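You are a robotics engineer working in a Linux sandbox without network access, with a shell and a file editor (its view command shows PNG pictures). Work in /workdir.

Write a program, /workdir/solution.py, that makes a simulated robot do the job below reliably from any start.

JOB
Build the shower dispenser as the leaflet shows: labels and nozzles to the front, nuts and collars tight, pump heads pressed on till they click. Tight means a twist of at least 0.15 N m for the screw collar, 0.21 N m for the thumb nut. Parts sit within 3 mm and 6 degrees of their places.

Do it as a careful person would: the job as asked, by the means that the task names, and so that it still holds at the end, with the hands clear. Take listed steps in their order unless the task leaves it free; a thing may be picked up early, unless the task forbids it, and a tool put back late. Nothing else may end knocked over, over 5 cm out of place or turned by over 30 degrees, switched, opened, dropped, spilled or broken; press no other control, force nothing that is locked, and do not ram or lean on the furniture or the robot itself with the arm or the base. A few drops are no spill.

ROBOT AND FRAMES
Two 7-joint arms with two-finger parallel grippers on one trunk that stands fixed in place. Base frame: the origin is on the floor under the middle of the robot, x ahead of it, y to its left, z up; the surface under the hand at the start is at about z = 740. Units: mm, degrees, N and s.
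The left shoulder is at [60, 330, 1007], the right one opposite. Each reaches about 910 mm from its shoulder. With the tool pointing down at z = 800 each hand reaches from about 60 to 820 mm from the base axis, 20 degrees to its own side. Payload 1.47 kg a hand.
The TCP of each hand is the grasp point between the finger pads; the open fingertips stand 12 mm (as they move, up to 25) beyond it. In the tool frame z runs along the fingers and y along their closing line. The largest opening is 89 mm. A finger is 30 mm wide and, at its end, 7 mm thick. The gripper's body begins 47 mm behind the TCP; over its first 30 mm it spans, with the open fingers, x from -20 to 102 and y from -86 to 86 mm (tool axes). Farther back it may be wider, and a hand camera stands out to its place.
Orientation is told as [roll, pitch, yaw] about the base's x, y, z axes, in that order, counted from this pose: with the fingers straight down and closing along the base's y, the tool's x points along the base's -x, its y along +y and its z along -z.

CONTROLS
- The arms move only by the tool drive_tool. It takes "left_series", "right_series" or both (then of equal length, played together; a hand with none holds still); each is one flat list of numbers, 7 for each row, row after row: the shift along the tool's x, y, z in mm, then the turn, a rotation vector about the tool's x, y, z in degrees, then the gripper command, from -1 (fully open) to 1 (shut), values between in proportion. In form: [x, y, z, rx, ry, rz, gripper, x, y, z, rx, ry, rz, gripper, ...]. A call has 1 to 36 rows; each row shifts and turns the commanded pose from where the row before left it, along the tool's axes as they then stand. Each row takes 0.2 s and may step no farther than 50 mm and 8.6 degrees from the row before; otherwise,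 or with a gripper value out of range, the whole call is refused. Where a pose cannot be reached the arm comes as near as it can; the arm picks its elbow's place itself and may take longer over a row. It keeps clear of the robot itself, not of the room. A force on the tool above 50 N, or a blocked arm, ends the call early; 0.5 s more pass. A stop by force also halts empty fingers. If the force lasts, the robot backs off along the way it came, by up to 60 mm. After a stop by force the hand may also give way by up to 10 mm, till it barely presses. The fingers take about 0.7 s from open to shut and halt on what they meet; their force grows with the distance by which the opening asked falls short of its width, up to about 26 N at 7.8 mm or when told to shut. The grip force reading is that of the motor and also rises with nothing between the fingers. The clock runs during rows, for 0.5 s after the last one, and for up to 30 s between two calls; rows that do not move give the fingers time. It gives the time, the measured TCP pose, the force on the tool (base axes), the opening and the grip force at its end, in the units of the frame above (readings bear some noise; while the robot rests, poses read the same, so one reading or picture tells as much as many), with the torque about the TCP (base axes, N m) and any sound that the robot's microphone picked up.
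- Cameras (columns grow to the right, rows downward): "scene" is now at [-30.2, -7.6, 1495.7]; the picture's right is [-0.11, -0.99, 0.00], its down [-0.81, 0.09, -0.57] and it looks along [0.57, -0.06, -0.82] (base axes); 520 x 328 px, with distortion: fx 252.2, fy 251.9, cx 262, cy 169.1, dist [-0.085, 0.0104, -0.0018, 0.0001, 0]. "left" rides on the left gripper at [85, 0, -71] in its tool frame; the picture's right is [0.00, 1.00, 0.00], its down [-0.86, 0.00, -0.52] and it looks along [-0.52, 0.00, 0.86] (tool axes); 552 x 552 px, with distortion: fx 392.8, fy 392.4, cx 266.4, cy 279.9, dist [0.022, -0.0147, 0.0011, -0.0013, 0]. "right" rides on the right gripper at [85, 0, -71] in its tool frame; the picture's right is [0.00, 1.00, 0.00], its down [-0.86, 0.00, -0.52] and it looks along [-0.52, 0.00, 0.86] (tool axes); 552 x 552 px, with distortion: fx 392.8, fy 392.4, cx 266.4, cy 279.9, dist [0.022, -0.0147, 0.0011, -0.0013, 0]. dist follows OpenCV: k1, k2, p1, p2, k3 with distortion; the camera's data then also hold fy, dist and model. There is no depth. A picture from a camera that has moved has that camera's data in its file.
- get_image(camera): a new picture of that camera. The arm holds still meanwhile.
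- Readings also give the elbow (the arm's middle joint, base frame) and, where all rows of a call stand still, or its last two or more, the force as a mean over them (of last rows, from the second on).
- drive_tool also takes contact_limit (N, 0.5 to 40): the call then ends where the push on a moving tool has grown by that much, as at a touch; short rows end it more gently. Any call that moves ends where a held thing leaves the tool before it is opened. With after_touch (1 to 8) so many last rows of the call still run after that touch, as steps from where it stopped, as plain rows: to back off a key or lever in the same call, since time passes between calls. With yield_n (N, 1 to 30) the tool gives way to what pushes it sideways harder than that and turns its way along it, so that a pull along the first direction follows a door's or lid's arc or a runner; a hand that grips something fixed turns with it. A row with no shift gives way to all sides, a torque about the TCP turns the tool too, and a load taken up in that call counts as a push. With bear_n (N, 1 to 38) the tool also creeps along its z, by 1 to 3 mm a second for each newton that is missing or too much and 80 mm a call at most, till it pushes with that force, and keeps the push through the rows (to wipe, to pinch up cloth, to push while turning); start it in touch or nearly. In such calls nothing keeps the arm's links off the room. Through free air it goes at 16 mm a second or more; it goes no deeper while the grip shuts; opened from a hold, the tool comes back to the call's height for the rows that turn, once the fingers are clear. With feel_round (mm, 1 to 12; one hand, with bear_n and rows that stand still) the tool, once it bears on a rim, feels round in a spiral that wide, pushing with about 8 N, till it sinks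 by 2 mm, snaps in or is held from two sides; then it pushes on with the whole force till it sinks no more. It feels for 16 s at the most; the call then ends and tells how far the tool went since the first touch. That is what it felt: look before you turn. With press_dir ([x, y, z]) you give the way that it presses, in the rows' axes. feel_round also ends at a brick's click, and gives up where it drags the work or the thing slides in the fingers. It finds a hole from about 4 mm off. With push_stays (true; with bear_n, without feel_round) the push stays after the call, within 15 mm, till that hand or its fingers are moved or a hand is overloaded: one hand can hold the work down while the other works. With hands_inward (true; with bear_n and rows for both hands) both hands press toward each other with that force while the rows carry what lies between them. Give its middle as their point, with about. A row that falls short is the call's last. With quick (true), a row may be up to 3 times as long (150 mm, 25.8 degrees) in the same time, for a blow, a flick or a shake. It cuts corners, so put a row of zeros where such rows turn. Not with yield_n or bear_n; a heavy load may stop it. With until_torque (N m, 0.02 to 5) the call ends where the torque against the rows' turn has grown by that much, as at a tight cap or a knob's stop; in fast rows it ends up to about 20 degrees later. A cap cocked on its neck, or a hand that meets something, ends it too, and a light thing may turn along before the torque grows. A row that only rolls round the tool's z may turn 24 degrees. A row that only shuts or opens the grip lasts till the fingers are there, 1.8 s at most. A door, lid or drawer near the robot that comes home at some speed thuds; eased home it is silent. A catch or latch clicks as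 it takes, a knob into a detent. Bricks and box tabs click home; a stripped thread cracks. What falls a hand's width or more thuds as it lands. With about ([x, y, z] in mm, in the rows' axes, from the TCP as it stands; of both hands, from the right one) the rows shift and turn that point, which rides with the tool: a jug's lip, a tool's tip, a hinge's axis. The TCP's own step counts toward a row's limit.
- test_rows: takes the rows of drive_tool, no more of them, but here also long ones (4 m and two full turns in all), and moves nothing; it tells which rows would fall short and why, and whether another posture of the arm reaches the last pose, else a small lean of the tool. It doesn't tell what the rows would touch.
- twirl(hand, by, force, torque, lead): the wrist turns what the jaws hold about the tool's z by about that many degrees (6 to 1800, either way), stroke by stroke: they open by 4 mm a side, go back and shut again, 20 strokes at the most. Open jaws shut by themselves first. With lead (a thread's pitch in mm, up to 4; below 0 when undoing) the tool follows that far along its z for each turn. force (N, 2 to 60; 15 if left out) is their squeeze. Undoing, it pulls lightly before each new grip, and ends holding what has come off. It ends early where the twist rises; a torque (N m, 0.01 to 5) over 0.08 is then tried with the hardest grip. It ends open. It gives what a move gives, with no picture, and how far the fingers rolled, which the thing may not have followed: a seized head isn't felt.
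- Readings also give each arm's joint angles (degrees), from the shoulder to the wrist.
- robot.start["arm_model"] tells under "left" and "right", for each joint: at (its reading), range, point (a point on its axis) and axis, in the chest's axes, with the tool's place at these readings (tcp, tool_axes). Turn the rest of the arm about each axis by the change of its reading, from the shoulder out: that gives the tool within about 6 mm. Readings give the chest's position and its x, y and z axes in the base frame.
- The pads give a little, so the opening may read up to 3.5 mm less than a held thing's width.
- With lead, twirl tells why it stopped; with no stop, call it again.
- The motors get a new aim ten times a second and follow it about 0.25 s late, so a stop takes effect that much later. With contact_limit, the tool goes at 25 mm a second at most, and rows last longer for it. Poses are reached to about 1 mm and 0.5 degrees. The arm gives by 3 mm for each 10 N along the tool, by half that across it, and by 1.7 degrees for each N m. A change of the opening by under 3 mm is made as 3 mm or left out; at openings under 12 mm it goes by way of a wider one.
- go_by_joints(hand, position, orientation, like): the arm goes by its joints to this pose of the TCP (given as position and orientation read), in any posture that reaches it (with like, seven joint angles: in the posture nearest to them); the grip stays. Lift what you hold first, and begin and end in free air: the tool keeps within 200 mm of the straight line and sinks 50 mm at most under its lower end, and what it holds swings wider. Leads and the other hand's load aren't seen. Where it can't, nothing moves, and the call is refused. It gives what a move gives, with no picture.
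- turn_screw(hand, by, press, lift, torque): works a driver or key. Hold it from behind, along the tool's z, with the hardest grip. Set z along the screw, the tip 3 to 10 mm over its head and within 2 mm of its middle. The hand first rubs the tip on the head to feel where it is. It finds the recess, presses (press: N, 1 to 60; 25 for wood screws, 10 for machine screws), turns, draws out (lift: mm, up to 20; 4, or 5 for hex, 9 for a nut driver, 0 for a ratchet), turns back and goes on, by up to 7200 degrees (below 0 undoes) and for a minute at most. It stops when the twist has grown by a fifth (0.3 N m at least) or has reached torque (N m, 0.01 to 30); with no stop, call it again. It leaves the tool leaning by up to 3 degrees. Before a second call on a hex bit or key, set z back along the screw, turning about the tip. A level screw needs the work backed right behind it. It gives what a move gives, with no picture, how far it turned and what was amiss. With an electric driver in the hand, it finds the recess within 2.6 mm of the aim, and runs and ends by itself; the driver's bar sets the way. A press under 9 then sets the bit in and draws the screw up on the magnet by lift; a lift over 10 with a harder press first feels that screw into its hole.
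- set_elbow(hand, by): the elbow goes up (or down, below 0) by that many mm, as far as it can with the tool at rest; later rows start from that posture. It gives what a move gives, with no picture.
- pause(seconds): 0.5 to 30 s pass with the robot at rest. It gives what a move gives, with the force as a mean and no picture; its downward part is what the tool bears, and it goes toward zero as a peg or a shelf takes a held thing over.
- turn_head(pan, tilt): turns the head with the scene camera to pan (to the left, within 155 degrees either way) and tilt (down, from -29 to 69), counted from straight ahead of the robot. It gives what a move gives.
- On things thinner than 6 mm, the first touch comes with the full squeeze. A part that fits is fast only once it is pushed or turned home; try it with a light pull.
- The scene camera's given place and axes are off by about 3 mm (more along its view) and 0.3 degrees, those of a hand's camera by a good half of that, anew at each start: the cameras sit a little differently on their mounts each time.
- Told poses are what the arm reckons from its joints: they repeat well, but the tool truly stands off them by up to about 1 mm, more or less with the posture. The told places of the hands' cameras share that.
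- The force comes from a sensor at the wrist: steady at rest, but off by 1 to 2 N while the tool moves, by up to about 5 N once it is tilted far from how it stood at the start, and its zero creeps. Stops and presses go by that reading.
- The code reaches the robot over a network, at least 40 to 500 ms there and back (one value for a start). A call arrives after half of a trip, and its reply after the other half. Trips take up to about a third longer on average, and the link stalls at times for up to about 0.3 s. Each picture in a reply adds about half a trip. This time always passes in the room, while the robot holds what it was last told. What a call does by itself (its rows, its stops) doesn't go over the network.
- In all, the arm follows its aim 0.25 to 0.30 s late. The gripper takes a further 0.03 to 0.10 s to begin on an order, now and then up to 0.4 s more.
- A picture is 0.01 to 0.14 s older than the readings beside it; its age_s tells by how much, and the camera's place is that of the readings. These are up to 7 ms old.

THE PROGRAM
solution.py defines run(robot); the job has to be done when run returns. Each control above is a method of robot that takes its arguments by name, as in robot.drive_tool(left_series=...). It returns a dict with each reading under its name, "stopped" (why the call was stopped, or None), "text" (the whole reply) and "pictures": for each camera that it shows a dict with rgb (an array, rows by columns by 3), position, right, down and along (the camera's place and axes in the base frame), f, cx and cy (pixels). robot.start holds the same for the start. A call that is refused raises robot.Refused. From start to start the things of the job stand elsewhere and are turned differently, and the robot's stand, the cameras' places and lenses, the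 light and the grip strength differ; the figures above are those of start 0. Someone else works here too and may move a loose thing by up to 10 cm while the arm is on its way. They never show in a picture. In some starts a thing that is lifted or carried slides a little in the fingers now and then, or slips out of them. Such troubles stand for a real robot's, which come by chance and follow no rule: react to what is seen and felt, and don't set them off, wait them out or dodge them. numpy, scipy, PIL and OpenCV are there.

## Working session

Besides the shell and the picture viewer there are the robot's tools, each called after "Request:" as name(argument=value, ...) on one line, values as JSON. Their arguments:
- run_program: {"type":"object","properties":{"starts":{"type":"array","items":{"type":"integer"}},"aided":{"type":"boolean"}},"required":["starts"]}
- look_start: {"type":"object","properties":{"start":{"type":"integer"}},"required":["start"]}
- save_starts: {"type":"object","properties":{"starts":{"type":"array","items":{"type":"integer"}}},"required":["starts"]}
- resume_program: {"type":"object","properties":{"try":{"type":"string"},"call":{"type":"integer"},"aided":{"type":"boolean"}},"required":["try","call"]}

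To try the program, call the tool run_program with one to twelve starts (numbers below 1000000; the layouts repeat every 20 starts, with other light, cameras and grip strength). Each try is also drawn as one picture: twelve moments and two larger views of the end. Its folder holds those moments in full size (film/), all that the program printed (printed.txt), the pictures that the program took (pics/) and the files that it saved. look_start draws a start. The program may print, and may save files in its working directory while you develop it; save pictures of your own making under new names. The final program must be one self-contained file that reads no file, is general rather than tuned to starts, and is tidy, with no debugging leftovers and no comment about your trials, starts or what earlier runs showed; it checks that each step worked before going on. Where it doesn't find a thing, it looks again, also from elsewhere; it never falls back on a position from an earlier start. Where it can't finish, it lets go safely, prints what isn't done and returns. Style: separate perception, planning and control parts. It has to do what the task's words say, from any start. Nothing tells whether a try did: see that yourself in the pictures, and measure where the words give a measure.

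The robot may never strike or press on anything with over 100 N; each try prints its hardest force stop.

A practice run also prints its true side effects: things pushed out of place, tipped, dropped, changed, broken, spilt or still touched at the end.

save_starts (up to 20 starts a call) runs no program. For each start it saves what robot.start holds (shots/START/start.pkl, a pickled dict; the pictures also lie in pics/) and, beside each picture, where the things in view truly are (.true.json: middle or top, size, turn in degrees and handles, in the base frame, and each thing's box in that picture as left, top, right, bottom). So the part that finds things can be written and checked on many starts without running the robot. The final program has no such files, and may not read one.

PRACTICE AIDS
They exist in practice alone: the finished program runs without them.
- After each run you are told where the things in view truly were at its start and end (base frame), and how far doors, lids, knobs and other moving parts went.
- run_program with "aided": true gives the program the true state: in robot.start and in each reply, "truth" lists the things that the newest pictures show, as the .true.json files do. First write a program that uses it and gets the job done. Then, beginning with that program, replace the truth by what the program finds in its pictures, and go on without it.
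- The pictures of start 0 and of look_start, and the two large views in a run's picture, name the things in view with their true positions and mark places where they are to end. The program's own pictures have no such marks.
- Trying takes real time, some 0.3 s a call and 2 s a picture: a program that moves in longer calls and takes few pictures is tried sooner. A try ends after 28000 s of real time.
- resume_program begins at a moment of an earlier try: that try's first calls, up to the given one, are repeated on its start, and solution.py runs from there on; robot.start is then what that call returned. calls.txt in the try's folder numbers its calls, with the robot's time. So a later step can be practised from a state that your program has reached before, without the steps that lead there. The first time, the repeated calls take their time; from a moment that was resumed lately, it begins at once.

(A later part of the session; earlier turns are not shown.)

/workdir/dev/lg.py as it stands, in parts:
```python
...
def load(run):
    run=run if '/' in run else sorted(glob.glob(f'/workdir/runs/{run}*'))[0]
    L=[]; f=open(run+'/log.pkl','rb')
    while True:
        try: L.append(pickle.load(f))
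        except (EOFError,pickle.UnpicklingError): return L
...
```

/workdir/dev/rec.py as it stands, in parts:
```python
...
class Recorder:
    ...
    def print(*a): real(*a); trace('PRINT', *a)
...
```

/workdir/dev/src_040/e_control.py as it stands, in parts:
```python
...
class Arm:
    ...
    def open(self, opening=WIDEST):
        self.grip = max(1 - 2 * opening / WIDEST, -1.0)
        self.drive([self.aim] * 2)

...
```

Request:
run_program(starts=[55,56,57,58,59,60,61,62,63,64,65,66])

```text
start 55: the program ran to its end; ended at 2945 s after 1405 calls; force stops 1, the hardest at 82 N; side effects: none; picture: runs/040_start55/film.png
truly, at the start (base frame, mm): shampoo refill bottle middle [413.0, 158.0, 801.0], turned -42.0 degrees; pump insert middle [558.0, -452.0, 815.0], turned -92.0 degrees; shampoo tag middle [368.0, 289.0, 765.0], turned -96.0 degrees; conditioner refill bottle middle [260.0, -85.0, 801.0], turned -64.0 degrees; pump insert middle [613.0, -454.0, 815.0], turned -92.0 degrees; conditioner tag middle [379.0, 398.0, 765.0], turned -96.0 degrees; body wash refill bottle middle [558.0, 388.0, 801.0], turned 34.0 degrees; pump insert middle [668.0, -455.0, 815.0], turned -92.0 degrees; body wash tag middle [373.0, 343.0, 765.0], turned -96.0 degrees; locking bar middle [340.0, -10.0, 754.0], turned -90.0 degrees; screw collar middle [328.0, -194.0, 748.0], turned -5.0 degrees; pump head middle [508.0, -235.0, 749.0], turned -59.0 degrees; screw collar middle [313.0, -298.0, 748.0], turned -104.0 degrees; pump head middle [451.0, -345.0, 749.0], turned -125.0 degrees; screw collar middle [393.0, -345.0, 748.0], turned -88.0 degrees; pump head middle [437.0, -288.0, 749.0], turned -93.0 degrees
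truly, at the end (base frame, mm): shampoo refill bottle middle [522.0, 18.0, 807.0], turned -91.0 degrees; pump insert middle [522.0, -119.0, 838.0], turned 70.0 degrees; shampoo tag middle [473.0, 18.0, 766.0], turned 90.0 degrees; conditioner refill bottle middle [522.0, -50.0, 807.0], turned -88.0 degrees; pump insert middle [522.0, 18.0, 838.0], turned -106.0 degrees; conditioner tag middle [474.0, -50.0, 766.0], turned 90.0 degrees; body wash refill bottle middle [521.0, -118.0, 807.0], turned -90.0 degrees; pump insert middle [522.0, -50.0, 838.0], turned -104.0 degrees; body wash tag middle [475.0, -118.0, 766.0], turned 90.0 degrees; locking bar middle [522.0, -50.0, 849.0], turned 90.0 degrees; screw collar middle [522.0, 18.0, 865.0], turned -18.0 degrees; pump head middle [511.0, -119.0, 903.0], turned -89.0 degrees; screw collar middle [521.0, -118.0, 865.0], turned 66.0 degrees; pump head middle [511.0, 18.0, 903.0], turned -90.0 degrees; screw collar middle [522.0, -50.0, 865.0], turned -72.0 degrees; pump head middle [511.0, -50.0, 903.0], turned -90.0 degrees
Trouble: the screw collar is no longer where it was.
Trouble: the collar of the blue bottle does not get tight.
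Trouble: the right arm stopped in row 3 (right hand): the force on the tool passed its limit at 82 N (the readings are from after the stop); the commanded pose is now the measured one.
Trouble: the left arm stopped in row 28 (left hand): the held thing left the tool; the commanded pose is now the measured one.
The dispenser is built.

start 56: the program ran to its end; ended at 4191 s after 1940 calls; force stops 0; side effects: sd head0 on the floor; picture: runs/040_start56/film.png
truly, at the start (base frame, mm): shampoo refill bottle middle [578.0, 324.0, 801.0], turned -25.0 degrees; pump insert middle [657.0, -487.0, 815.0], turned -57.0 degrees; shampoo tag middle [406.0, 205.0, 765.0], turned -76.0 degrees; conditioner refill bottle middle [709.0, 240.0, 801.0], turned 39.0 degrees; pump insert middle [703.0, -457.0, 815.0], turned -57.0 degrees; conditioner tag middle [380.0, 312.0, 765.0], turned -76.0 degrees; body wash refill bottle middle [593.0, 142.0, 801.0], turned 16.0 degrees; body wash tag middle [393.0, 258.0, 765.0], turned -76.0 degrees; locking bar middle [445.0, -67.0, 754.0], turned -88.0 degrees; screw collar middle [445.0, -269.0, 748.0], turned -125.0 degrees; pump head middle [653.0, -313.0, 749.0], turned -41.0 degrees; screw collar middle [391.0, -377.0, 748.0], turned -59.0 degrees; pump head middle [578.0, -341.0, 749.0], turned -96.0 degrees; screw collar middle [457.0, -390.0, 748.0], turned -78.0 degrees; pump head middle [576.0, -280.0, 749.0], turned -48.0 degrees; thumb nut middle [537.0, 1.0, 747.0], turned 75.0 degrees
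truly, at the end (base frame, mm): shampoo refill bottle middle [622.0, -31.0, 807.0], turned -89.0 degrees; shampoo tag middle [406.0, 205.0, 765.0], turned -76.0 degrees; conditioner refill bottle middle [622.0, -100.0, 807.0], turned -89.0 degrees; conditioner tag middle [380.0, 312.0, 765.0], turned -76.0 degrees; body wash refill bottle middle [622.0, -168.0, 807.0], turned -89.0 degrees; body wash tag middle [393.0, 258.0, 765.0], turned -76.0 degrees; locking bar middle [622.0, -101.0, 849.0], turned 90.0 degrees; screw collar middle [622.0, -168.0, 865.0], turned -141.0 degrees; pump head middle [216.0, -341.0, 9.0], turned -128.0 degrees; screw collar middle [622.0, -31.0, 865.0], turned -93.0 degrees; pump head middle [610.0, -100.0, 903.0], turned -90.0 degrees; screw collar middle [622.0, -100.0, 865.0], turned -120.0 degrees; pump head middle [611.0, -32.0, 903.0], turned -90.0 degrees; thumb nut middle [622.0, -222.0, 859.0], turned 34.0 degrees; thumb nut middle [622.0, 22.0, 859.0], turned -142.0 degrees; tag block middle [393.0, 258.0, 750.0], turned -76.0 degrees
Trouble: the right arm stopped in row 8 (right hand): the held thing left the tool; the commanded pose is now the measured one.
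Trouble: the right arm stopped in row 25 (right hand): the held thing left the tool; the commanded pose is now the measured one.
Trouble: no pump head is to be found.
Trouble: no pump head is to be found.
Trouble: no pump head is to be found.
Not done: head of the blue bottle, orange tag, green tag, blue tag.

start 57: the program ran to its end; ended at 2825 s after 1341 calls; force stops 0; side effects: none; picture: runs/040_start57/film.png
truly, at the start (base frame, mm): shampoo refill bottle middle [766.0, 314.0, 801.0], turned -49.0 degrees; pump insert middle [649.0, -394.0, 815.0], turned -111.0 degrees; shampoo tag middle [506.0, 286.0, 765.0], turned -65.0 degrees; conditioner refill bottle middle [701.0, 74.0, 801.0], turned 67.0 degrees; conditioner tag middle [460.0, 386.0, 765.0], turned -65.0 degrees; body wash refill bottle middle [570.0, 180.0, 801.0], turned -144.0 degrees; body wash tag middle [483.0, 336.0, 765.0], turned -65.0 degrees; locking bar middle [460.0, 51.0, 754.0], turned -96.0 degrees; screw collar middle [400.0, -189.0, 748.0], turned -59.0 degrees; pump head middle [703.0, -144.0, 749.0], turned -78.0 degrees; screw collar middle [449.0, -284.0, 748.0], turned -80.0 degrees; pump head middle [596.0, -159.0, 749.0], turned -92.0 degrees; screw collar middle [377.0, -358.0, 748.0], turned -97.0 degrees; pump head middle [626.0, -232.0, 749.0], turned -6.0 degrees; thumb nut middle [529.0, 3.0, 747.0], turned -74.0 degrees; thumb nut middle [397.0, -125.0, 747.0], turned -96.0 degrees
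truly, at the end (base frame, mm): shampoo refill bottle middle [622.0, 67.0, 807.0], turned -90.0 degrees; pump insert middle [623.0, 67.0, 838.0], turned -136.0 degrees; shampoo tag middle [574.0, 68.0, 766.0], turned -90.0 degrees; conditioner refill bottle middle [622.0, 0.0, 807.0], turned -89.0 degrees; pump insert middle [623.0, -68.0, 838.0], turned -134.0 degrees; conditioner tag middle [574.0, 0.0, 766.0], turned -90.0 degrees; body wash refill bottle middle [622.0, -68.0, 807.0], turned -89.0 degrees; pump insert middle [622.0, 1.0, 838.0], turned -127.0 degrees; body wash tag middle [575.0, -68.0, 766.0], turned -90.0 degrees; locking bar middle [622.0, -1.0, 849.0], turned -90.0 degrees; screw collar middle [622.0, 67.0, 865.0], turned -77.0 degrees; pump head middle [612.0, -68.0, 903.0], turned -90.0 degrees; screw collar middle [622.0, 0.0, 865.0], turned -90.0 degrees; pump head middle [611.0, 68.0, 903.0], turned -91.0 degrees; screw collar middle [622.0, -68.0, 865.0], turned -153.0 degrees; pump head middle [611.0, 1.0, 903.0], turned -90.0 degrees
Trouble: the left arm stopped in row 8 (left hand): the held thing left the tool; the commanded pose is now the measured one.
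Trouble: the right arm stopped in row 25 (right hand): the held thing left the tool; the commanded pose is now the measured one.
Trouble: the screw collar is no longer where it was.
The dispenser is built.

start 58: the program ran to its end; ended at 3119 s after 1546 calls; force stops 0; side effects: none; picture: runs/040_start58/film.png
truly, at the start (base frame, mm): shampoo refill bottle middle [476.0, 428.0, 801.0], turned 99.0 degrees; pump insert middle [619.0, -355.0, 815.0], turned -94.0 degrees; shampoo tag middle [376.0, 313.0, 765.0], turned -76.0 degrees; conditioner refill bottle middle [722.0, 416.0, 801.0], turned 148.0 degrees; pump insert middle [674.0, -359.0, 815.0], turned -94.0 degrees; conditioner tag middle [349.0, 420.0, 765.0], turned -76.0 degrees; body wash refill bottle middle [566.0, 391.0, 801.0], turned 132.0 degrees; pump insert middle [728.0, -363.0, 815.0], turned -94.0 degrees; body wash tag middle [363.0, 367.0, 765.0], turned -76.0 degrees; locking bar middle [359.0, 99.0, 754.0], turned -82.0 degrees; screw collar middle [334.0, -154.0, 748.0], turned -116.0 degrees; pump head middle [555.0, -183.0, 749.0], turned 82.0 degrees; screw collar middle [420.0, -269.0, 748.0], turned 138.0 degrees; pump head middle [552.0, -265.0, 749.0], turned -90.0 degrees; screw collar middle [412.0, -367.0, 748.0], turned -116.0 degrees; pump head middle [465.0, -168.0, 749.0], turned -33.0 degrees
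truly, at the end (base frame, mm): shampoo refill bottle middle [572.0, 118.0, 807.0], turned -89.0 degrees; pump insert middle [572.0, 117.0, 838.0], turned -122.0 degrees; shampoo tag middle [524.0, 117.0, 766.0], turned 90.0 degrees; conditioner refill bottle middle [572.0, 50.0, 807.0], turned -90.0 degrees; pump insert middle [571.0, -17.0, 838.0], turned -116.0 degrees; conditioner tag middle [524.0, 50.0, 766.0], turned 90.0 degrees; body wash refill bottle middle [572.0, -18.0, 807.0], turned -89.0 degrees; pump insert middle [571.0, 50.0, 838.0], turned -119.0 degrees; body wash tag middle [525.0, -19.0, 766.0], turned 90.0 degrees; locking bar middle [572.0, 49.0, 849.0], turned 90.0 degrees; screw collar middle [572.0, 118.0, 865.0], turned -133.0 degrees; pump head middle [560.0, 50.0, 903.0], turned -90.0 degrees; screw collar middle [572.0, -18.0, 865.0], turned 142.0 degrees; pump head middle [560.0, -18.0, 903.0], turned -89.0 degrees; screw collar middle [572.0, 50.0, 865.0], turned -154.0 degrees; pump head middle [560.0, 117.0, 903.0], turned -90.0 degrees
Trouble: the left arm stopped in row 19 (left hand): the held thing left the tool; the commanded pose is now the measured one.
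Trouble: the orange bottle is no longer where it was.
Trouble: the thumb nut is no longer where it was.
Trouble: the head of the blue bottle sits askew.
Trouble: the head of the blue bottle sits askew.
The dispenser is built.

start 59: the program ran to its end; ended at 2197 s after 997 calls; force stops 0; side effects: none; picture: runs/040_start59/film.png
truly, at the start (base frame, mm): shampoo refill bottle middle [451.0, 368.0, 801.0], turned -154.0 degrees; pump insert middle [535.0, -439.0, 815.0], turned -111.0 degrees; shampoo tag middle [270.0, 141.0, 765.0], turned -94.0 degrees; conditioner refill bottle middle [459.0, 127.0, 801.0], turned -166.0 degrees; pump insert middle [586.0, -458.0, 815.0], turned -111.0 degrees; conditioner tag middle [277.0, 251.0, 765.0], turned -94.0 degrees; body wash refill bottle middle [600.0, 274.0, 801.0], turned 89.0 degrees; pump insert middle [637.0, -478.0, 815.0], turned -111.0 degrees; body wash tag middle [273.0, 196.0, 765.0], turned -94.0 degrees; locking bar middle [341.0, -102.0, 754.0], turned -95.0 degrees; screw collar middle [225.0, -250.0, 748.0], turned -130.0 degrees; pump head middle [474.0, -285.0, 749.0], turned -137.0 degrees; screw collar middle [305.0, -291.0, 748.0], turned -92.0 degrees; pump head middle [289.0, -355.0, 749.0], turned -154.0 degrees; screw collar middle [273.0, -492.0, 748.0], turned 35.0 degrees; pump head middle [399.0, -339.0, 749.0], turned -168.0 degrees
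truly, at the end (base frame, mm): shampoo refill bottle middle [472.0, -32.0, 807.0], turned -91.0 degrees; shampoo tag middle [423.0, -31.0, 766.0], turned -90.0 degrees; conditioner refill bottle middle [472.0, -100.0, 807.0], turned -89.0 degrees; conditioner tag middle [424.0, -99.0, 766.0], turned 89.0 degrees; body wash refill bottle middle [472.0, -168.0, 807.0], turned -89.0 degrees; body wash tag middle [423.0, -169.0, 766.0], turned 90.0 degrees; locking bar middle [472.0, -101.0, 849.0], turned -90.0 degrees; screw collar middle [472.0, -32.0, 865.0], turned 19.0 degrees; pump head middle [461.0, -169.0, 904.0], turned -89.0 degrees; screw collar middle [472.0, -100.0, 865.0], turned -95.0 degrees; pump head middle [460.0, -100.0, 903.0], turned -90.0 degrees; screw collar middle [472.0, -168.0, 865.0], turned 22.0 degrees; pump head middle [461.0, -32.0, 903.0], turned -91.0 degrees; thumb nut middle [472.0, -222.0, 859.0], turned -144.0 degrees; thumb nut middle [472.0, 22.0, 859.0], turned -118.0 degrees; pump block middle [586.0, -458.0, 792.0], turned -21.0 degrees
The dispenser is built.

start 60: the program ran to its end; ended at 2356 s after 1151 calls; force stops 0; side effects: none; picture: runs/040_start60/film.png
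truly, at the start (base frame, mm): shampoo refill bottle middle [564.0, 248.0, 801.0], turned 118.0 degrees; pump insert middle [480.0, -484.0, 815.0], turned -68.0 degrees; shampoo tag middle [385.0, 242.0, 765.0], turned -70.0 degrees; conditioner refill bottle middle [544.0, 386.0, 801.0], turned -34.0 degrees; pump insert middle [531.0, -463.0, 815.0], turned -68.0 degrees; conditioner tag middle [348.0, 345.0, 765.0], turned -70.0 degrees; body wash refill bottle middle [616.0, 148.0, 801.0], turned -172.0 degrees; pump insert middle [582.0, -443.0, 815.0], turned -68.0 degrees; body wash tag middle [367.0, 293.0, 765.0], turned -70.0 degrees; locking bar middle [369.0, -5.0, 754.0], turned -102.0 degrees; screw collar middle [456.0, -172.0, 748.0], turned -98.0 degrees; pump head middle [541.0, -263.0, 749.0], turned -34.0 degrees; screw collar middle [346.0, -274.0, 748.0], turned -59.0 degrees; pump head middle [496.0, -355.0, 749.0], turned 66.0 degrees; screw collar middle [420.0, -341.0, 748.0], turned 122.0 degrees; pump head middle [349.0, -195.0, 749.0], turned -23.0 degrees
truly, at the end (base frame, mm): shampoo refill bottle middle [572.0, 18.0, 807.0], turned -91.0 degrees; pump insert middle [572.0, 17.0, 838.0], turned -75.0 degrees; shampoo tag middle [525.0, 18.0, 766.0], turned 90.0 degrees; conditioner refill bottle middle [572.0, -50.0, 807.0], turned -88.0 degrees; pump insert middle [572.0, -50.0, 838.0], turned -74.0 degrees; conditioner tag middle [524.0, -50.0, 766.0], turned 90.0 degrees; body wash refill bottle middle [572.0, -118.0, 807.0], turned -88.0 degrees; body wash tag middle [523.0, -119.0, 766.0], turned 90.0 degrees; locking bar middle [572.0, -51.0, 849.0], turned -90.0 degrees; screw collar middle [572.0, 18.0, 865.0],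 turned -109.0 degrees; pump head middle [561.0, 17.0, 903.0], turned -90.0 degrees; screw collar middle [572.0, -50.0, 865.0], turned -61.0 degrees; pump head middle [560.0, -118.0, 903.0], turned -90.0 degrees; screw collar middle [572.0, -118.0, 865.0], turned 76.0 degrees; pump head middle [561.0, -50.0, 903.0], turned -90.0 degrees; thumb nut middle [572.0, -172.0, 859.0], turned -59.0 degrees
Trouble: the head of the green bottle sits askew.
The dispenser is built.

start 61: the program ran to its end; ended at 2260 s after 1088 calls; force stops 0; side effects: none; picture: runs/040_start61/film.png
truly, at the start (base frame, mm): shampoo refill bottle middle [370.0, 71.0, 801.0], turned 177.0 degrees; pump insert middle [502.0, -443.0, 815.0], turned -97.0 degrees; shampoo tag middle [428.0, 247.0, 765.0], turned -122.0 degrees; conditioner refill bottle middle [637.0, 128.0, 801.0], turned 123.0 degrees; pump insert middle [556.0, -449.0, 815.0], turned -97.0 degrees; conditioner tag middle [485.0, 341.0, 765.0], turned -122.0 degrees; body wash refill bottle middle [593.0, 265.0, 801.0], turned 173.0 degrees; pump insert middle [611.0, -455.0, 815.0], turned -97.0 degrees; body wash tag middle [456.0, 294.0, 765.0], turned -122.0 degrees; locking bar middle [480.0, 38.0, 754.0], turned -89.0 degrees; screw collar middle [415.0, -137.0, 748.0], turned -92.0 degrees; pump head middle [709.0, -177.0, 749.0], turned -35.0 degrees; screw collar middle [439.0, -249.0, 748.0], turned -104.0 degrees; pump head middle [619.0, -316.0, 749.0], turned -89.0 degrees; screw collar middle [501.0, -362.0, 748.0], turned -134.0 degrees; pump head middle [596.0, -227.0, 749.0], turned -41.0 degrees
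truly, at the end (base frame, mm): shampoo refill bottle middle [623.0, 17.0, 807.0], turned -90.0 degrees; pump insert middle [622.0, -50.0, 838.0], turned -102.0 degrees; shampoo tag middle [574.0, 17.0, 766.0], turned 90.0 degrees; conditioner refill bottle middle [622.0, -50.0, 807.0], turned -88.0 degrees; pump insert middle [622.0, -118.0, 838.0], turned -105.0 degrees; conditioner tag middle [574.0, -51.0, 766.0], turned -90.0 degrees; body wash refill bottle middle [622.0, -118.0, 807.0], turned -89.0 degrees; pump insert middle [623.0, 18.0, 838.0], turned -104.0 degrees; body wash tag middle [574.0, -119.0, 766.0], turned -90.0 degrees; locking bar middle [622.0, -51.0, 849.0], turned 90.0 degrees; screw collar middle [623.0, 17.0, 865.0], turned -105.0 degrees; pump head middle [610.0, -118.0, 903.0], turned -90.0 degrees; screw collar middle [622.0, -50.0, 865.0], turned -101.0 degrees; pump head middle [610.0, -50.0, 903.0], turned -90.0 degrees; screw collar middle [622.0, -118.0, 865.0], turned -72.0 degrees; pump head middle [611.0, 18.0, 903.0], turned -89.0 degrees
Trouble: the pump head is no longer where it was.
The dispenser is built.

start 62: the program ran to its end; ended at 4745 s after 2495 calls; force stops 0; side effects: none; picture: runs/040_start62/film.png
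truly, at the start (base frame, mm): shampoo refill bottle middle [555.0, 189.0, 801.0], turned -9.0 degrees; pump insert middle [571.0, -495.0, 815.0], turned -55.0 degrees; shampoo tag middle [340.0, 213.0, 765.0], turned -80.0 degrees; conditioner refill bottle middle [594.0, 277.0, 801.0], turned 11.0 degrees; pump insert middle [616.0, -463.0, 815.0], turned -55.0 degrees; conditioner tag middle [322.0, 321.0, 765.0], turned -80.0 degrees; body wash refill bottle middle [456.0, 283.0, 801.0], turned -32.0 degrees; pump insert middle [661.0, -431.0, 815.0], turned -55.0 degrees; body wash tag middle [331.0, 267.0, 765.0], turned -80.0 degrees; locking bar middle [346.0, -8.0, 754.0], turned -99.0 degrees; screw collar middle [358.0, -241.0, 748.0], turned 82.0 degrees; pump head middle [596.0, -261.0, 749.0], turned -73.0 degrees; screw collar middle [332.0, -328.0, 748.0], turned -114.0 degrees; pump head middle [580.0, -357.0, 749.0], turned -52.0 degrees; screw collar middle [440.0, -348.0, 748.0], turned -60.0 degrees; pump head middle [478.0, -252.0, 749.0], turned -40.0 degrees
truly, at the end (base frame, mm): shampoo refill bottle middle [572.0, 18.0, 807.0], turned -89.0 degrees; pump insert middle [572.0, 17.0, 838.0], turned -56.0 degrees; shampoo tag middle [524.0, 19.0, 766.0], turned 90.0 degrees; conditioner refill bottle middle [572.0, -50.0, 807.0], turned -91.0 degrees; pump insert middle [572.0, -119.0, 838.0], turned -74.0 degrees; conditioner tag middle [524.0, -49.0, 766.0], turned 90.0 degrees; body wash refill bottle middle [572.0, -118.0, 807.0], turned -89.0 degrees; pump insert middle [572.0, -51.0, 838.0], turned -76.0 degrees; body wash tag middle [525.0, -119.0, 766.0], turned 90.0 degrees; locking bar middle [572.0, -51.0, 849.0], turned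 -90.0 degrees; screw collar middle [572.0, 18.0, 865.0], turned 77.0 degrees; pump head middle [561.0, -50.0, 903.0], turned -90.0 degrees; screw collar middle [572.0, -118.0, 865.0], turned -101.0 degrees; pump head middle [561.0, -119.0, 903.0], turned -90.0 degrees; screw collar middle [572.0, -50.0, 865.0], turned -103.0 degrees; pump head middle [561.0, 17.0, 903.0], turned -89.0 degrees
Trouble: the left arm stopped in row 5 (left hand): the held thing left the tool; the commanded pose is now the measured one.
Trouble: the screw collar is no longer where it was.
Trouble: the right arm stopped in row 7 (right hand): the held thing left the tool; the commanded pose is now the measured one.
Trouble: the head of the green bottle sits askew.
Trouble: the pump head is no longer where it was.
Trouble: the head of the green bottle does not go in.
Trouble: the head of the green bottle does not go in.
Trouble: the left arm ended 8 mm and 1 degrees short of its pose.
Trouble: the head of the green bottle sits askew.
The dispenser is built.

start 63: the program ran to its end; ended at 1976 s after 981 calls; force stops 0; side effects: none; picture: runs/040_start63/film.png
truly, at the start (base frame, mm): shampoo refill bottle middle [429.0, 221.0, 801.0], turned 151.0 degrees; pump insert middle [533.0, -379.0, 815.0], turned -118.0 degrees; shampoo tag middle [291.0, 301.0, 765.0], turned -102.0 degrees; conditioner refill bottle middle [490.0, 433.0, 801.0], turned -176.0 degrees; pump insert middle [582.0, -405.0, 815.0], turned -118.0 degrees; conditioner tag middle [314.0, 409.0, 765.0], turned -102.0 degrees; body wash refill bottle middle [562.0, 128.0, 801.0], turned -79.0 degrees; pump insert middle [630.0, -431.0, 815.0], turned -118.0 degrees; body wash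 tag middle [303.0, 355.0, 765.0], turned -102.0 degrees; locking bar middle [255.0, 50.0, 754.0], turned -83.0 degrees; screw collar middle [264.0, -155.0, 748.0], turned -108.0 degrees; pump head middle [570.0, -220.0, 749.0], turned -47.0 degrees; screw collar middle [271.0, -240.0, 748.0], turned -54.0 degrees; pump head middle [473.0, -232.0, 749.0], turned -137.0 degrees; screw collar middle [350.0, -282.0, 748.0], turned -55.0 degrees; pump head middle [468.0, -170.0, 749.0], turned -49.0 degrees
truly, at the end (base frame, mm): shampoo refill bottle middle [472.0, 68.0, 807.0], turned -88.0 degrees; pump insert middle [472.0, 68.0, 838.0], turned -149.0 degrees; shampoo tag middle [424.0, 68.0, 766.0], turned 90.0 degrees; conditioner refill bottle middle [472.0, 0.0, 807.0], turned -89.0 degrees; pump insert middle [472.0, 1.0, 838.0], turned -133.0 degrees; conditioner tag middle [424.0, 1.0, 766.0], turned 90.0 degrees; body wash refill bottle middle [472.0, -68.0, 807.0], turned -89.0 degrees; pump insert middle [471.0, -67.0, 838.0], turned -145.0 degrees; body wash tag middle [425.0, -67.0, 766.0], turned 90.0 degrees; locking bar middle [472.0, 0.0, 849.0], turned 90.0 degrees; screw collar middle [472.0, -68.0, 865.0], turned -123.0 degrees; pump head middle [461.0, 68.0, 903.0], turned -90.0 degrees; screw collar middle [472.0, 68.0, 865.0], turned -69.0 degrees; pump head middle [461.0, 0.0, 903.0], turned -89.0 degrees; screw collar middle [472.0, 0.0, 865.0], turned -60.0 degrees; pump head middle [460.0, -67.0, 903.0], turned -90.0 degrees
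The dispenser is built.

start 64: the program ran to its end; ended at 2016 s after 964 calls; force stops 0; side effects: none; picture: runs/040_start64/film.png
truly, at the start (base frame, mm): shampoo refill bottle middle [375.0, 534.0, 801.0], turned -5.0 degrees; pump insert middle [405.0, -307.0, 815.0], turned -111.0 degrees; shampoo tag middle [251.0, 386.0, 765.0], turned -113.0 degrees; conditioner refill bottle middle [473.0, 442.0, 801.0], turned -167.0 degrees; pump insert middle [456.0, -326.0, 815.0], turned -111.0 degrees; body wash refill bottle middle [435.0, 293.0, 801.0], turned -180.0 degrees; pump insert middle [508.0, -346.0, 815.0], turned -111.0 degrees; locking bar middle [275.0, 175.0, 754.0], turned -82.0 degrees; screw collar middle [377.0, 27.0, 748.0], turned -99.0 degrees; pump head middle [492.0, -171.0, 749.0], turned -49.0 degrees; screw collar middle [338.0, -233.0, 748.0], turned -116.0 degrees; pump head middle [413.0, -161.0, 749.0], turned -91.0 degrees; screw collar middle [266.0, -261.0, 748.0], turned 121.0 degrees; pump head middle [334.0, -48.0, 749.0], turned -8.0 degrees; thumb nut middle [377.0, 130.0, 747.0], turned 28.0 degrees; thumb nut middle [232.0, -48.0, 747.0], turned -125.0 degrees
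truly, at the end (base frame, mm): shampoo refill bottle middle [472.0, 168.0, 807.0], turned -88.0 degrees; pump insert middle [472.0, 167.0, 838.0], turned -107.0 degrees; shampoo tag middle [424.0, 168.0, 766.0], turned 90.0 degrees; conditioner refill bottle middle [472.0, 100.0, 807.0], turned -89.0 degrees; pump insert middle [472.0, 100.0, 838.0], turned -75.0 degrees; conditioner tag middle [424.0, 101.0, 766.0], turned 90.0 degrees; body wash refill bottle middle [472.0, 32.0, 807.0], turned -90.0 degrees; pump insert middle [472.0, 32.0, 838.0], turned -126.0 degrees; body wash tag middle [424.0, 32.0, 766.0], turned 90.0 degrees; locking bar middle [472.0, 100.0, 849.0], turned 90.0 degrees; screw collar middle [472.0, 100.0, 865.0], turned -113.0 degrees; pump head middle [461.0, 99.0, 903.0], turned -90.0 degrees; screw collar middle [472.0, 32.0, 865.0], turned -106.0 degrees; pump head middle [461.0, 167.0, 903.0], turned -90.0 degrees; screw collar middle [472.0, 168.0, 865.0], turned 104.0 degrees; pump head middle [461.0, 32.0, 903.0], turned -89.0 degrees
The dispenser is built.

start 65: the program ran to its end; ended at 2080 s after 1002 calls; force stops 0; side effects: none; picture: runs/040_start65/film.png
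truly, at the start (base frame, mm): shampoo refill bottle middle [590.0, 240.0, 801.0], turned 63.0 degrees; pump insert middle [444.0, -358.0, 815.0], turned -88.0 degrees; shampoo tag middle [434.0, 425.0, 765.0], turned -123.0 degrees; conditioner refill bottle middle [656.0, 55.0, 801.0], turned -7.0 degrees; pump insert middle [499.0, -356.0, 815.0], turned -88.0 degrees; conditioner tag middle [495.0, 517.0, 765.0], turned -123.0 degrees; body wash refill bottle middle [631.0, 333.0, 801.0], turned 49.0 degrees; pump insert middle [554.0, -354.0, 815.0], turned -88.0 degrees; body wash tag middle [464.0, 471.0, 765.0], turned -123.0 degrees; locking bar middle [389.0, 91.0, 754.0], turned -78.0 degrees; screw collar middle [419.0, -249.0, 748.0], turned -122.0 degrees; pump head middle [572.0, -110.0, 749.0], turned -87.0 degrees; screw collar middle [355.0, -199.0, 748.0], turned -87.0 degrees; pump head middle [545.0, -203.0, 749.0], turned -153.0 degrees; screw collar middle [315.0, -275.0, 748.0], turned -86.0 degrees; pump head middle [447.0, -176.0, 749.0], turned -13.0 degrees
truly, at the end (base frame, mm): shampoo refill bottle middle [572.0, 118.0, 807.0], turned -89.0 degrees; pump insert middle [572.0, 119.0, 838.0], turned -102.0 degrees; shampoo tag middle [524.0, 118.0, 766.0], turned -90.0 degrees; conditioner refill bottle middle [572.0, 50.0, 807.0], turned -88.0 degrees; pump insert middle [573.0, 50.0, 838.0], turned -103.0 degrees; conditioner tag middle [524.0, 50.0, 766.0], turned -90.0 degrees; body wash refill bottle middle [572.0, -18.0, 807.0], turned -90.0 degrees; pump insert middle [572.0, -18.0, 838.0], turned -60.0 degrees; body wash tag middle [525.0, -18.0, 766.0], turned -90.0 degrees; locking bar middle [572.0, 49.0, 849.0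], turned 90.0 degrees; screw collar middle [572.0, 50.0, 865.0], turned -124.0 degrees; pump head middle [560.0, -18.0, 903.0], turned -90.0 degrees; screw collar middle [572.0, 118.0, 865.0], turned -104.0 degrees; pump head middle [561.0, 50.0, 903.0], turned -90.0 degrees; screw collar middle [572.0, -18.0, 865.0], turned -90.0 degrees; pump head middle [561.0, 119.0, 903.0], turned -90.0 degrees
The dispenser is built.

start 66: the program ran to its end; ended at 2048 s after 1042 calls; force stops 0; side effects: none; picture: runs/040_start66/film.png
truly, at the start (base frame, mm): shampoo refill bottle middle [725.0, 302.0, 801.0], turned -34.0 degrees; pump insert middle [499.0, -317.0, 815.0], turned -115.0 degrees; shampoo tag middle [429.0, 355.0, 765.0], turned -66.0 degrees; conditioner refill bottle middle [543.0, 403.0, 801.0], turned 53.0 degrees; pump insert middle [548.0, -340.0, 815.0], turned -115.0 degrees; conditioner tag middle [385.0, 456.0, 765.0], turned -66.0 degrees; body wash refill bottle middle [696.0, 161.0, 801.0], turned -23.0 degrees; pump insert middle [598.0, -364.0, 815.0], turned -115.0 degrees; body wash tag middle [407.0, 405.0, 765.0], turned -66.0 degrees; locking bar middle [433.0, 116.0, 754.0], turned -98.0 degrees; screw collar middle [384.0, -146.0, 748.0], turned -70.0 degrees; pump head middle [637.0, -131.0, 749.0], turned -40.0 degrees; screw collar middle [507.0, -201.0, 748.0], turned -86.0 degrees; pump head middle [579.0, -204.0, 749.0], turned 154.0 degrees; screw collar middle [392.0, -250.0, 748.0], turned -129.0 degrees; pump head middle [466.0, -81.0, 749.0], turned -172.0 degrees
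truly, at the end (base frame, mm): shampoo refill bottle middle [622.0, 118.0, 807.0], turned -89.0 degrees; pump insert middle [622.0, 50.0, 838.0], turned -134.0 degrees; shampoo tag middle [574.0, 117.0, 766.0], turned 90.0 degrees; conditioner refill bottle middle [622.0, 50.0, 807.0], turned -89.0 degrees; pump insert middle [622.0, -18.0, 838.0], turned -136.0 degrees; conditioner tag middle [574.0, 49.0, 766.0], turned 90.0 degrees; body wash refill bottle middle [622.0, -18.0, 807.0], turned -89.0 degrees; pump insert middle [622.0, 118.0, 838.0], turned -119.0 degrees; body wash tag middle [575.0, -19.0, 766.0], turned 90.0 degrees; locking bar middle [621.0, 50.0, 849.0], turned -90.0 degrees; screw collar middle [622.0, 118.0, 865.0], turned -88.0 degrees; pump head middle [611.0, 118.0, 903.0], turned -90.0 degrees; screw collar middle [622.0, -18.0, 865.0], turned -90.0 degrees; pump head middle [611.0, -18.0, 903.0], turned -90.0 degrees; screw collar middle [622.0, 50.0, 865.0], turned -146.0 degrees; pump head middle [611.0, 50.0, 903.0], turned -90.0 degrees
The dispenser is built.
```

```bash
cd /workdir; grep -B22 -A8 "does not get tight" runs/040_start55/trace.txt | cut -c1-170 | grep -v " built \| sight "; cat > dev/rd.py <<'E'
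"""rd.py RUN HAND FROM TO"""
import sys,pickle,glob
run,h,a,b=sys.argv[1],sys.argv[2],int(sys.argv[3]),int(sys.argv[4])
f=open(glob.glob(f'/workdir/runs/{run}*')[0]+'/log.pkl','rb'); i=-1
while i<b:
    n,kw,r=pickle.load(f); i+=1
    if i>=a and isinstance(r,dict) and h+'_position' in r and n!='pause':
        print(i,n[:5],{k:v for k,v in kw.items() if 'series' not in k and k not in('hand','press_dir')} or '',r[h+'_position'],r[h+'_orientation'],r[h+'_gripper_width'],r[h+'_force'],(r.get('stopped') or '')[-75:-43] if 'commanded' in str(r.get('stopped')) else r.get('stopped') or '',r.get('heard') or '')
E
```

```text
758 short left
759 short left
760 short left
761 short left
762 short left
763 PLAN collar of the blue bottle right 5.2 [261.5,-305.3,748.] 0.0 tilt -15.0
784 width 32.8 [-0.4,-0.6,-0.3,-0.2,0.,0.1]
786 gripped 0.88 [0.1,0.,0.1] [0.,0.,0.,0.,0.,0.]
787 route [[262, -305, 793], [273, -167, 793], [292, -163, 813], [406, -140, 813], [425, -136, 883], [464, -129, 943], [483, -125, 953], [502, -121, 953], [521, -117, 957
792 held 0.92 0.92 50 [0.2,-0.1,-0.1,0.,0.,0.] [0.,-0.1,0.1] [0.,-0.6,0.]
792 on 0.94 86 [0.5,0.,1.] [0.9,0.]
798 held 0.90 0.86 50 [0.2,0.,-0.1,0.,0.,0.] [0.,0.,0.] [0.,-0.5,0.]
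798 on 0.92 172 [-0.4,0.,1.3] [0.3,0.]
803 touch h=6.0 [-0.5,-0.6] [0.,-0.1,1.] 
804 twirl the grip shut on nothing 609.0 902.7 
805 twirl the grip shut on nothing 140.0 908.9 
806 twirl None 387.0 911.3 
806 PRINT Trouble: the collar of the blue bottle does not get tight.
865 survey 23 []
866 PLAN collar of the blue bottle right 0.0 [522.2,-118.3,871.] 0.2 tilt 0.0
886 width 32.8 [0.,0.,0.1,-0.1,0.2,0.1]
888 gripped 0.44 [-0.7,0.1,-1.] [-1.4,0.,0.,0.,0.,0.]
892 touch h=5.9 [-0.6,-0.6] [-0.5,-0.3,0.8] 
```

```bash
cd /workdir; ls runs | tail -30; cat src/e_control.py
```

```text
037_start49
037_start50
037_start51
037_start52
037_start53
037_start54
038_start12
038_start16
038_start2
038_start5
038_start7
038_start9
039_start1
039_start11
039_start14
039_start18
039_start3
039_start8
040_start55
040_start56
040_start57
040_start58
040_start59
040_start60
040_start61
040_start62
040_start63
040_start64
040_start65
040_start66


# ======================================================================================
# Control
# ======================================================================================

def row_steps(start, poses, step, turn=8.0):
    """The shifts and turns, along the tool's axes, that lead through the poses in small steps."""
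    steps = []
    for pose in poses:
        change = inv(start) @ pose
        spin = turn_of(change)
        count = int(np.ceil(max(norm(change[:3, 3]) / step, norm(spin) / turn, 1) - 1e-6))
        steps += [[*(change[:3, 3] @ frame(turn=spin * i / count)[:3, :3] / count), *(spin / count)]
                  for i in range(count)]
        start = pose
    return steps


class Arm:
    """One arm, with its gripper and its camera."""

    ELBOW_UP = [-29, -30, 0, 125, 0, 85, -139]

    def __init__(self, robot, hand):
        self.robot, self.hand = robot, hand
        self.mount, self.table_colour = CAMERA_MOUNT, None
        self.grip, self.heard, self.is_parked = -1.0, "", False
        self.note(robot.start)
        self.aim = self.tool

    def note(self, reply):
        """Takes the readings from a reply."""
        self.tool = tool_frame(reply[self.hand + "_position"], *reply[self.hand + "_orientation"])
        self.opening = reply[self.hand + "_gripper_width"]
        self.force = np.array(reply[self.hand + "_force"], float)
        self.heard += str(reply.get("heard") or "")
        return reply

    def series(self, steps):
        return {self.hand + "_series": [float(value) for step in steps for value in (*step, self.grip)]}

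    def drive(self, poses, step=30.0, **options):
        """Moves through the poses. Tells whether a touch ended the move."""
        steps, self.is_parked = row_steps(self.aim, poses, step), False
        for first in range(0, len(steps), 36):
            stopped = self.note(self.robot.drive_tool(**self.series(steps[first:first + 36]), **options))["stopped"]
            if stopped:
                self.aim = self.tool
                if "as much as was asked" not in stopped:
                    raise Trouble(f"the {self.hand} arm {stopped}")
                return True
        self.aim = poses[-1]
        return False

    def can_follow(self, corners):
        """Whether the robot itself finds every pose along the corners in reach."""
        steps = row_steps(self.aim, winding(self.hand, self.aim, corners, 250, 60), 1000, 180)
        try:
            return "fall short" not in self.robot.test_rows(**self.series(steps[:36]))["text"]
        except self.robot.Refused:
            return False

    def travel(self, corners):
        """Goes through free air along a route."""
        self.drive(winding(self.hand, self.aim, corners))
        self.pause()
        distance, angle = gap_between(self.tool, corners[-1])
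        if distance > 8 or angle > 4:
            raise Trouble(f"the {self.hand} arm ended {distance:.0f} mm and {angle:.0f} degrees short of its pose")

    def pause(self):
        self.note(self.robot.pause(seconds=0.5))

    def stop(self):
        """Takes where the tool is for its aim."""
        self.pause()
        self.aim = self.tool

    def settle(self, pose, within=0.5):
        """Makes a short move through free air, and corrects it by the readings unless it meets something."""
        force = self.force
        for _ in range(4):
            distance, angle = gap_between(self.tool, pose)
            if (distance < within and angle < 0.25) or (self.force[2] > 6 and self.force[2] > force[2] + 5):
                return
            self.aim = self.tool
            self.drive([pose], 12)

    def feel(self, pose, limit=4.0, step=1.5):
        """Moves slowly toward a pose. Tells whether it touched something."""
        return self.drive([pose], step, contact_limit=limit)

    def feel_round(self, force):
        """Bears down and feels round in a spiral. Tells whether the held thing has sunk into a hole."""
        down = (-self.tool[2, :3]).tolist()
        reply = self.robot.drive_tool(**self.series([[0] * 6] * 5), bear_n=force, feel_round=2.5, press_dir=down)
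        self.note(reply)
        self.aim = self.tool
        trace("felt", reply["stopped"])  #DEV
        return "it sank" in (reply["stopped"] or "")

    def back_off(self, height):
        self.drive([raised(self.aim, height)], 12)

    def open(self, opening=WIDEST):
        self.grip = max(1 - 2 * opening / WIDEST, -1.0)
        self.drive([self.aim] * 2)

    def shut(self):
        self.grip = 1.0
        self.drive([self.aim] * 3)

    def twirl(self, by, lead, torque):
        """Turns what is between the jaws. Gives why it stopped, if it did, and how far the fingers rolled."""
        reply = self.note(self.robot.twirl(hand=self.hand, by=by, force=15, torque=torque, lead=lead))
        self.aim, self.grip = self.tool, 1 - 2 * self.opening / WIDEST
        return reply["stopped"], abs(reply.get("fingers rolled", by))

    def park(self, corners):
        """Goes out of the way along a route, and takes up the posture with the elbow up."""
        self.drive(corners)
        self.open()
        home = parked(self.hand)
        try:
            self.note(self.robot.go_by_joints(hand=self.hand, position=home[:3, 3].tolist(),
                                              orientation=[0, 0, SIDE[self.hand] * 70], like=self.ELBOW_UP))
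        except self.robot.Refused:
            self.pause()
        self.aim, self.is_parked = self.tool, True

    def photo(self):
        """A picture from the arm at rest, with the tool's pose and the opening."""
        self.pause()
        return self.robot.get_image(camera=self.hand)["pictures"][self.hand], self.tool, self.opening

    def view_of(self, picture, tool, opening):
        return View(picture, tool @ self.mount).without(tool, finger_hulls(round(opening)))

    def look(self):
        view = self.view_of(*self.photo())
        view.classify(self.table_colour)
        return view

    def scan(self, places):
        """Takes pictures from above the places, given as (x, y, yaw) for the left hand."""
        side, photos = SIDE[self.hand], []
        for x, y, yaw in places:
            self.travel([tool_frame((x, side * y, CEILING - 20), yaw=side * yaw)])
            photos.append(self.photo())
        self.park(winding(self.hand, self.aim, [parked(self.hand)]))
        if self.table_colour is None:
            self.mount = camera_mount([photo[0] for photo in photos])
            self.table_colour = table_colour([self.view_of(*photo) for photo in photos])
        views = [self.view_of(*photo) for photo in photos]
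        for view in views:
            view.classify(self.table_colour)
        return views
```

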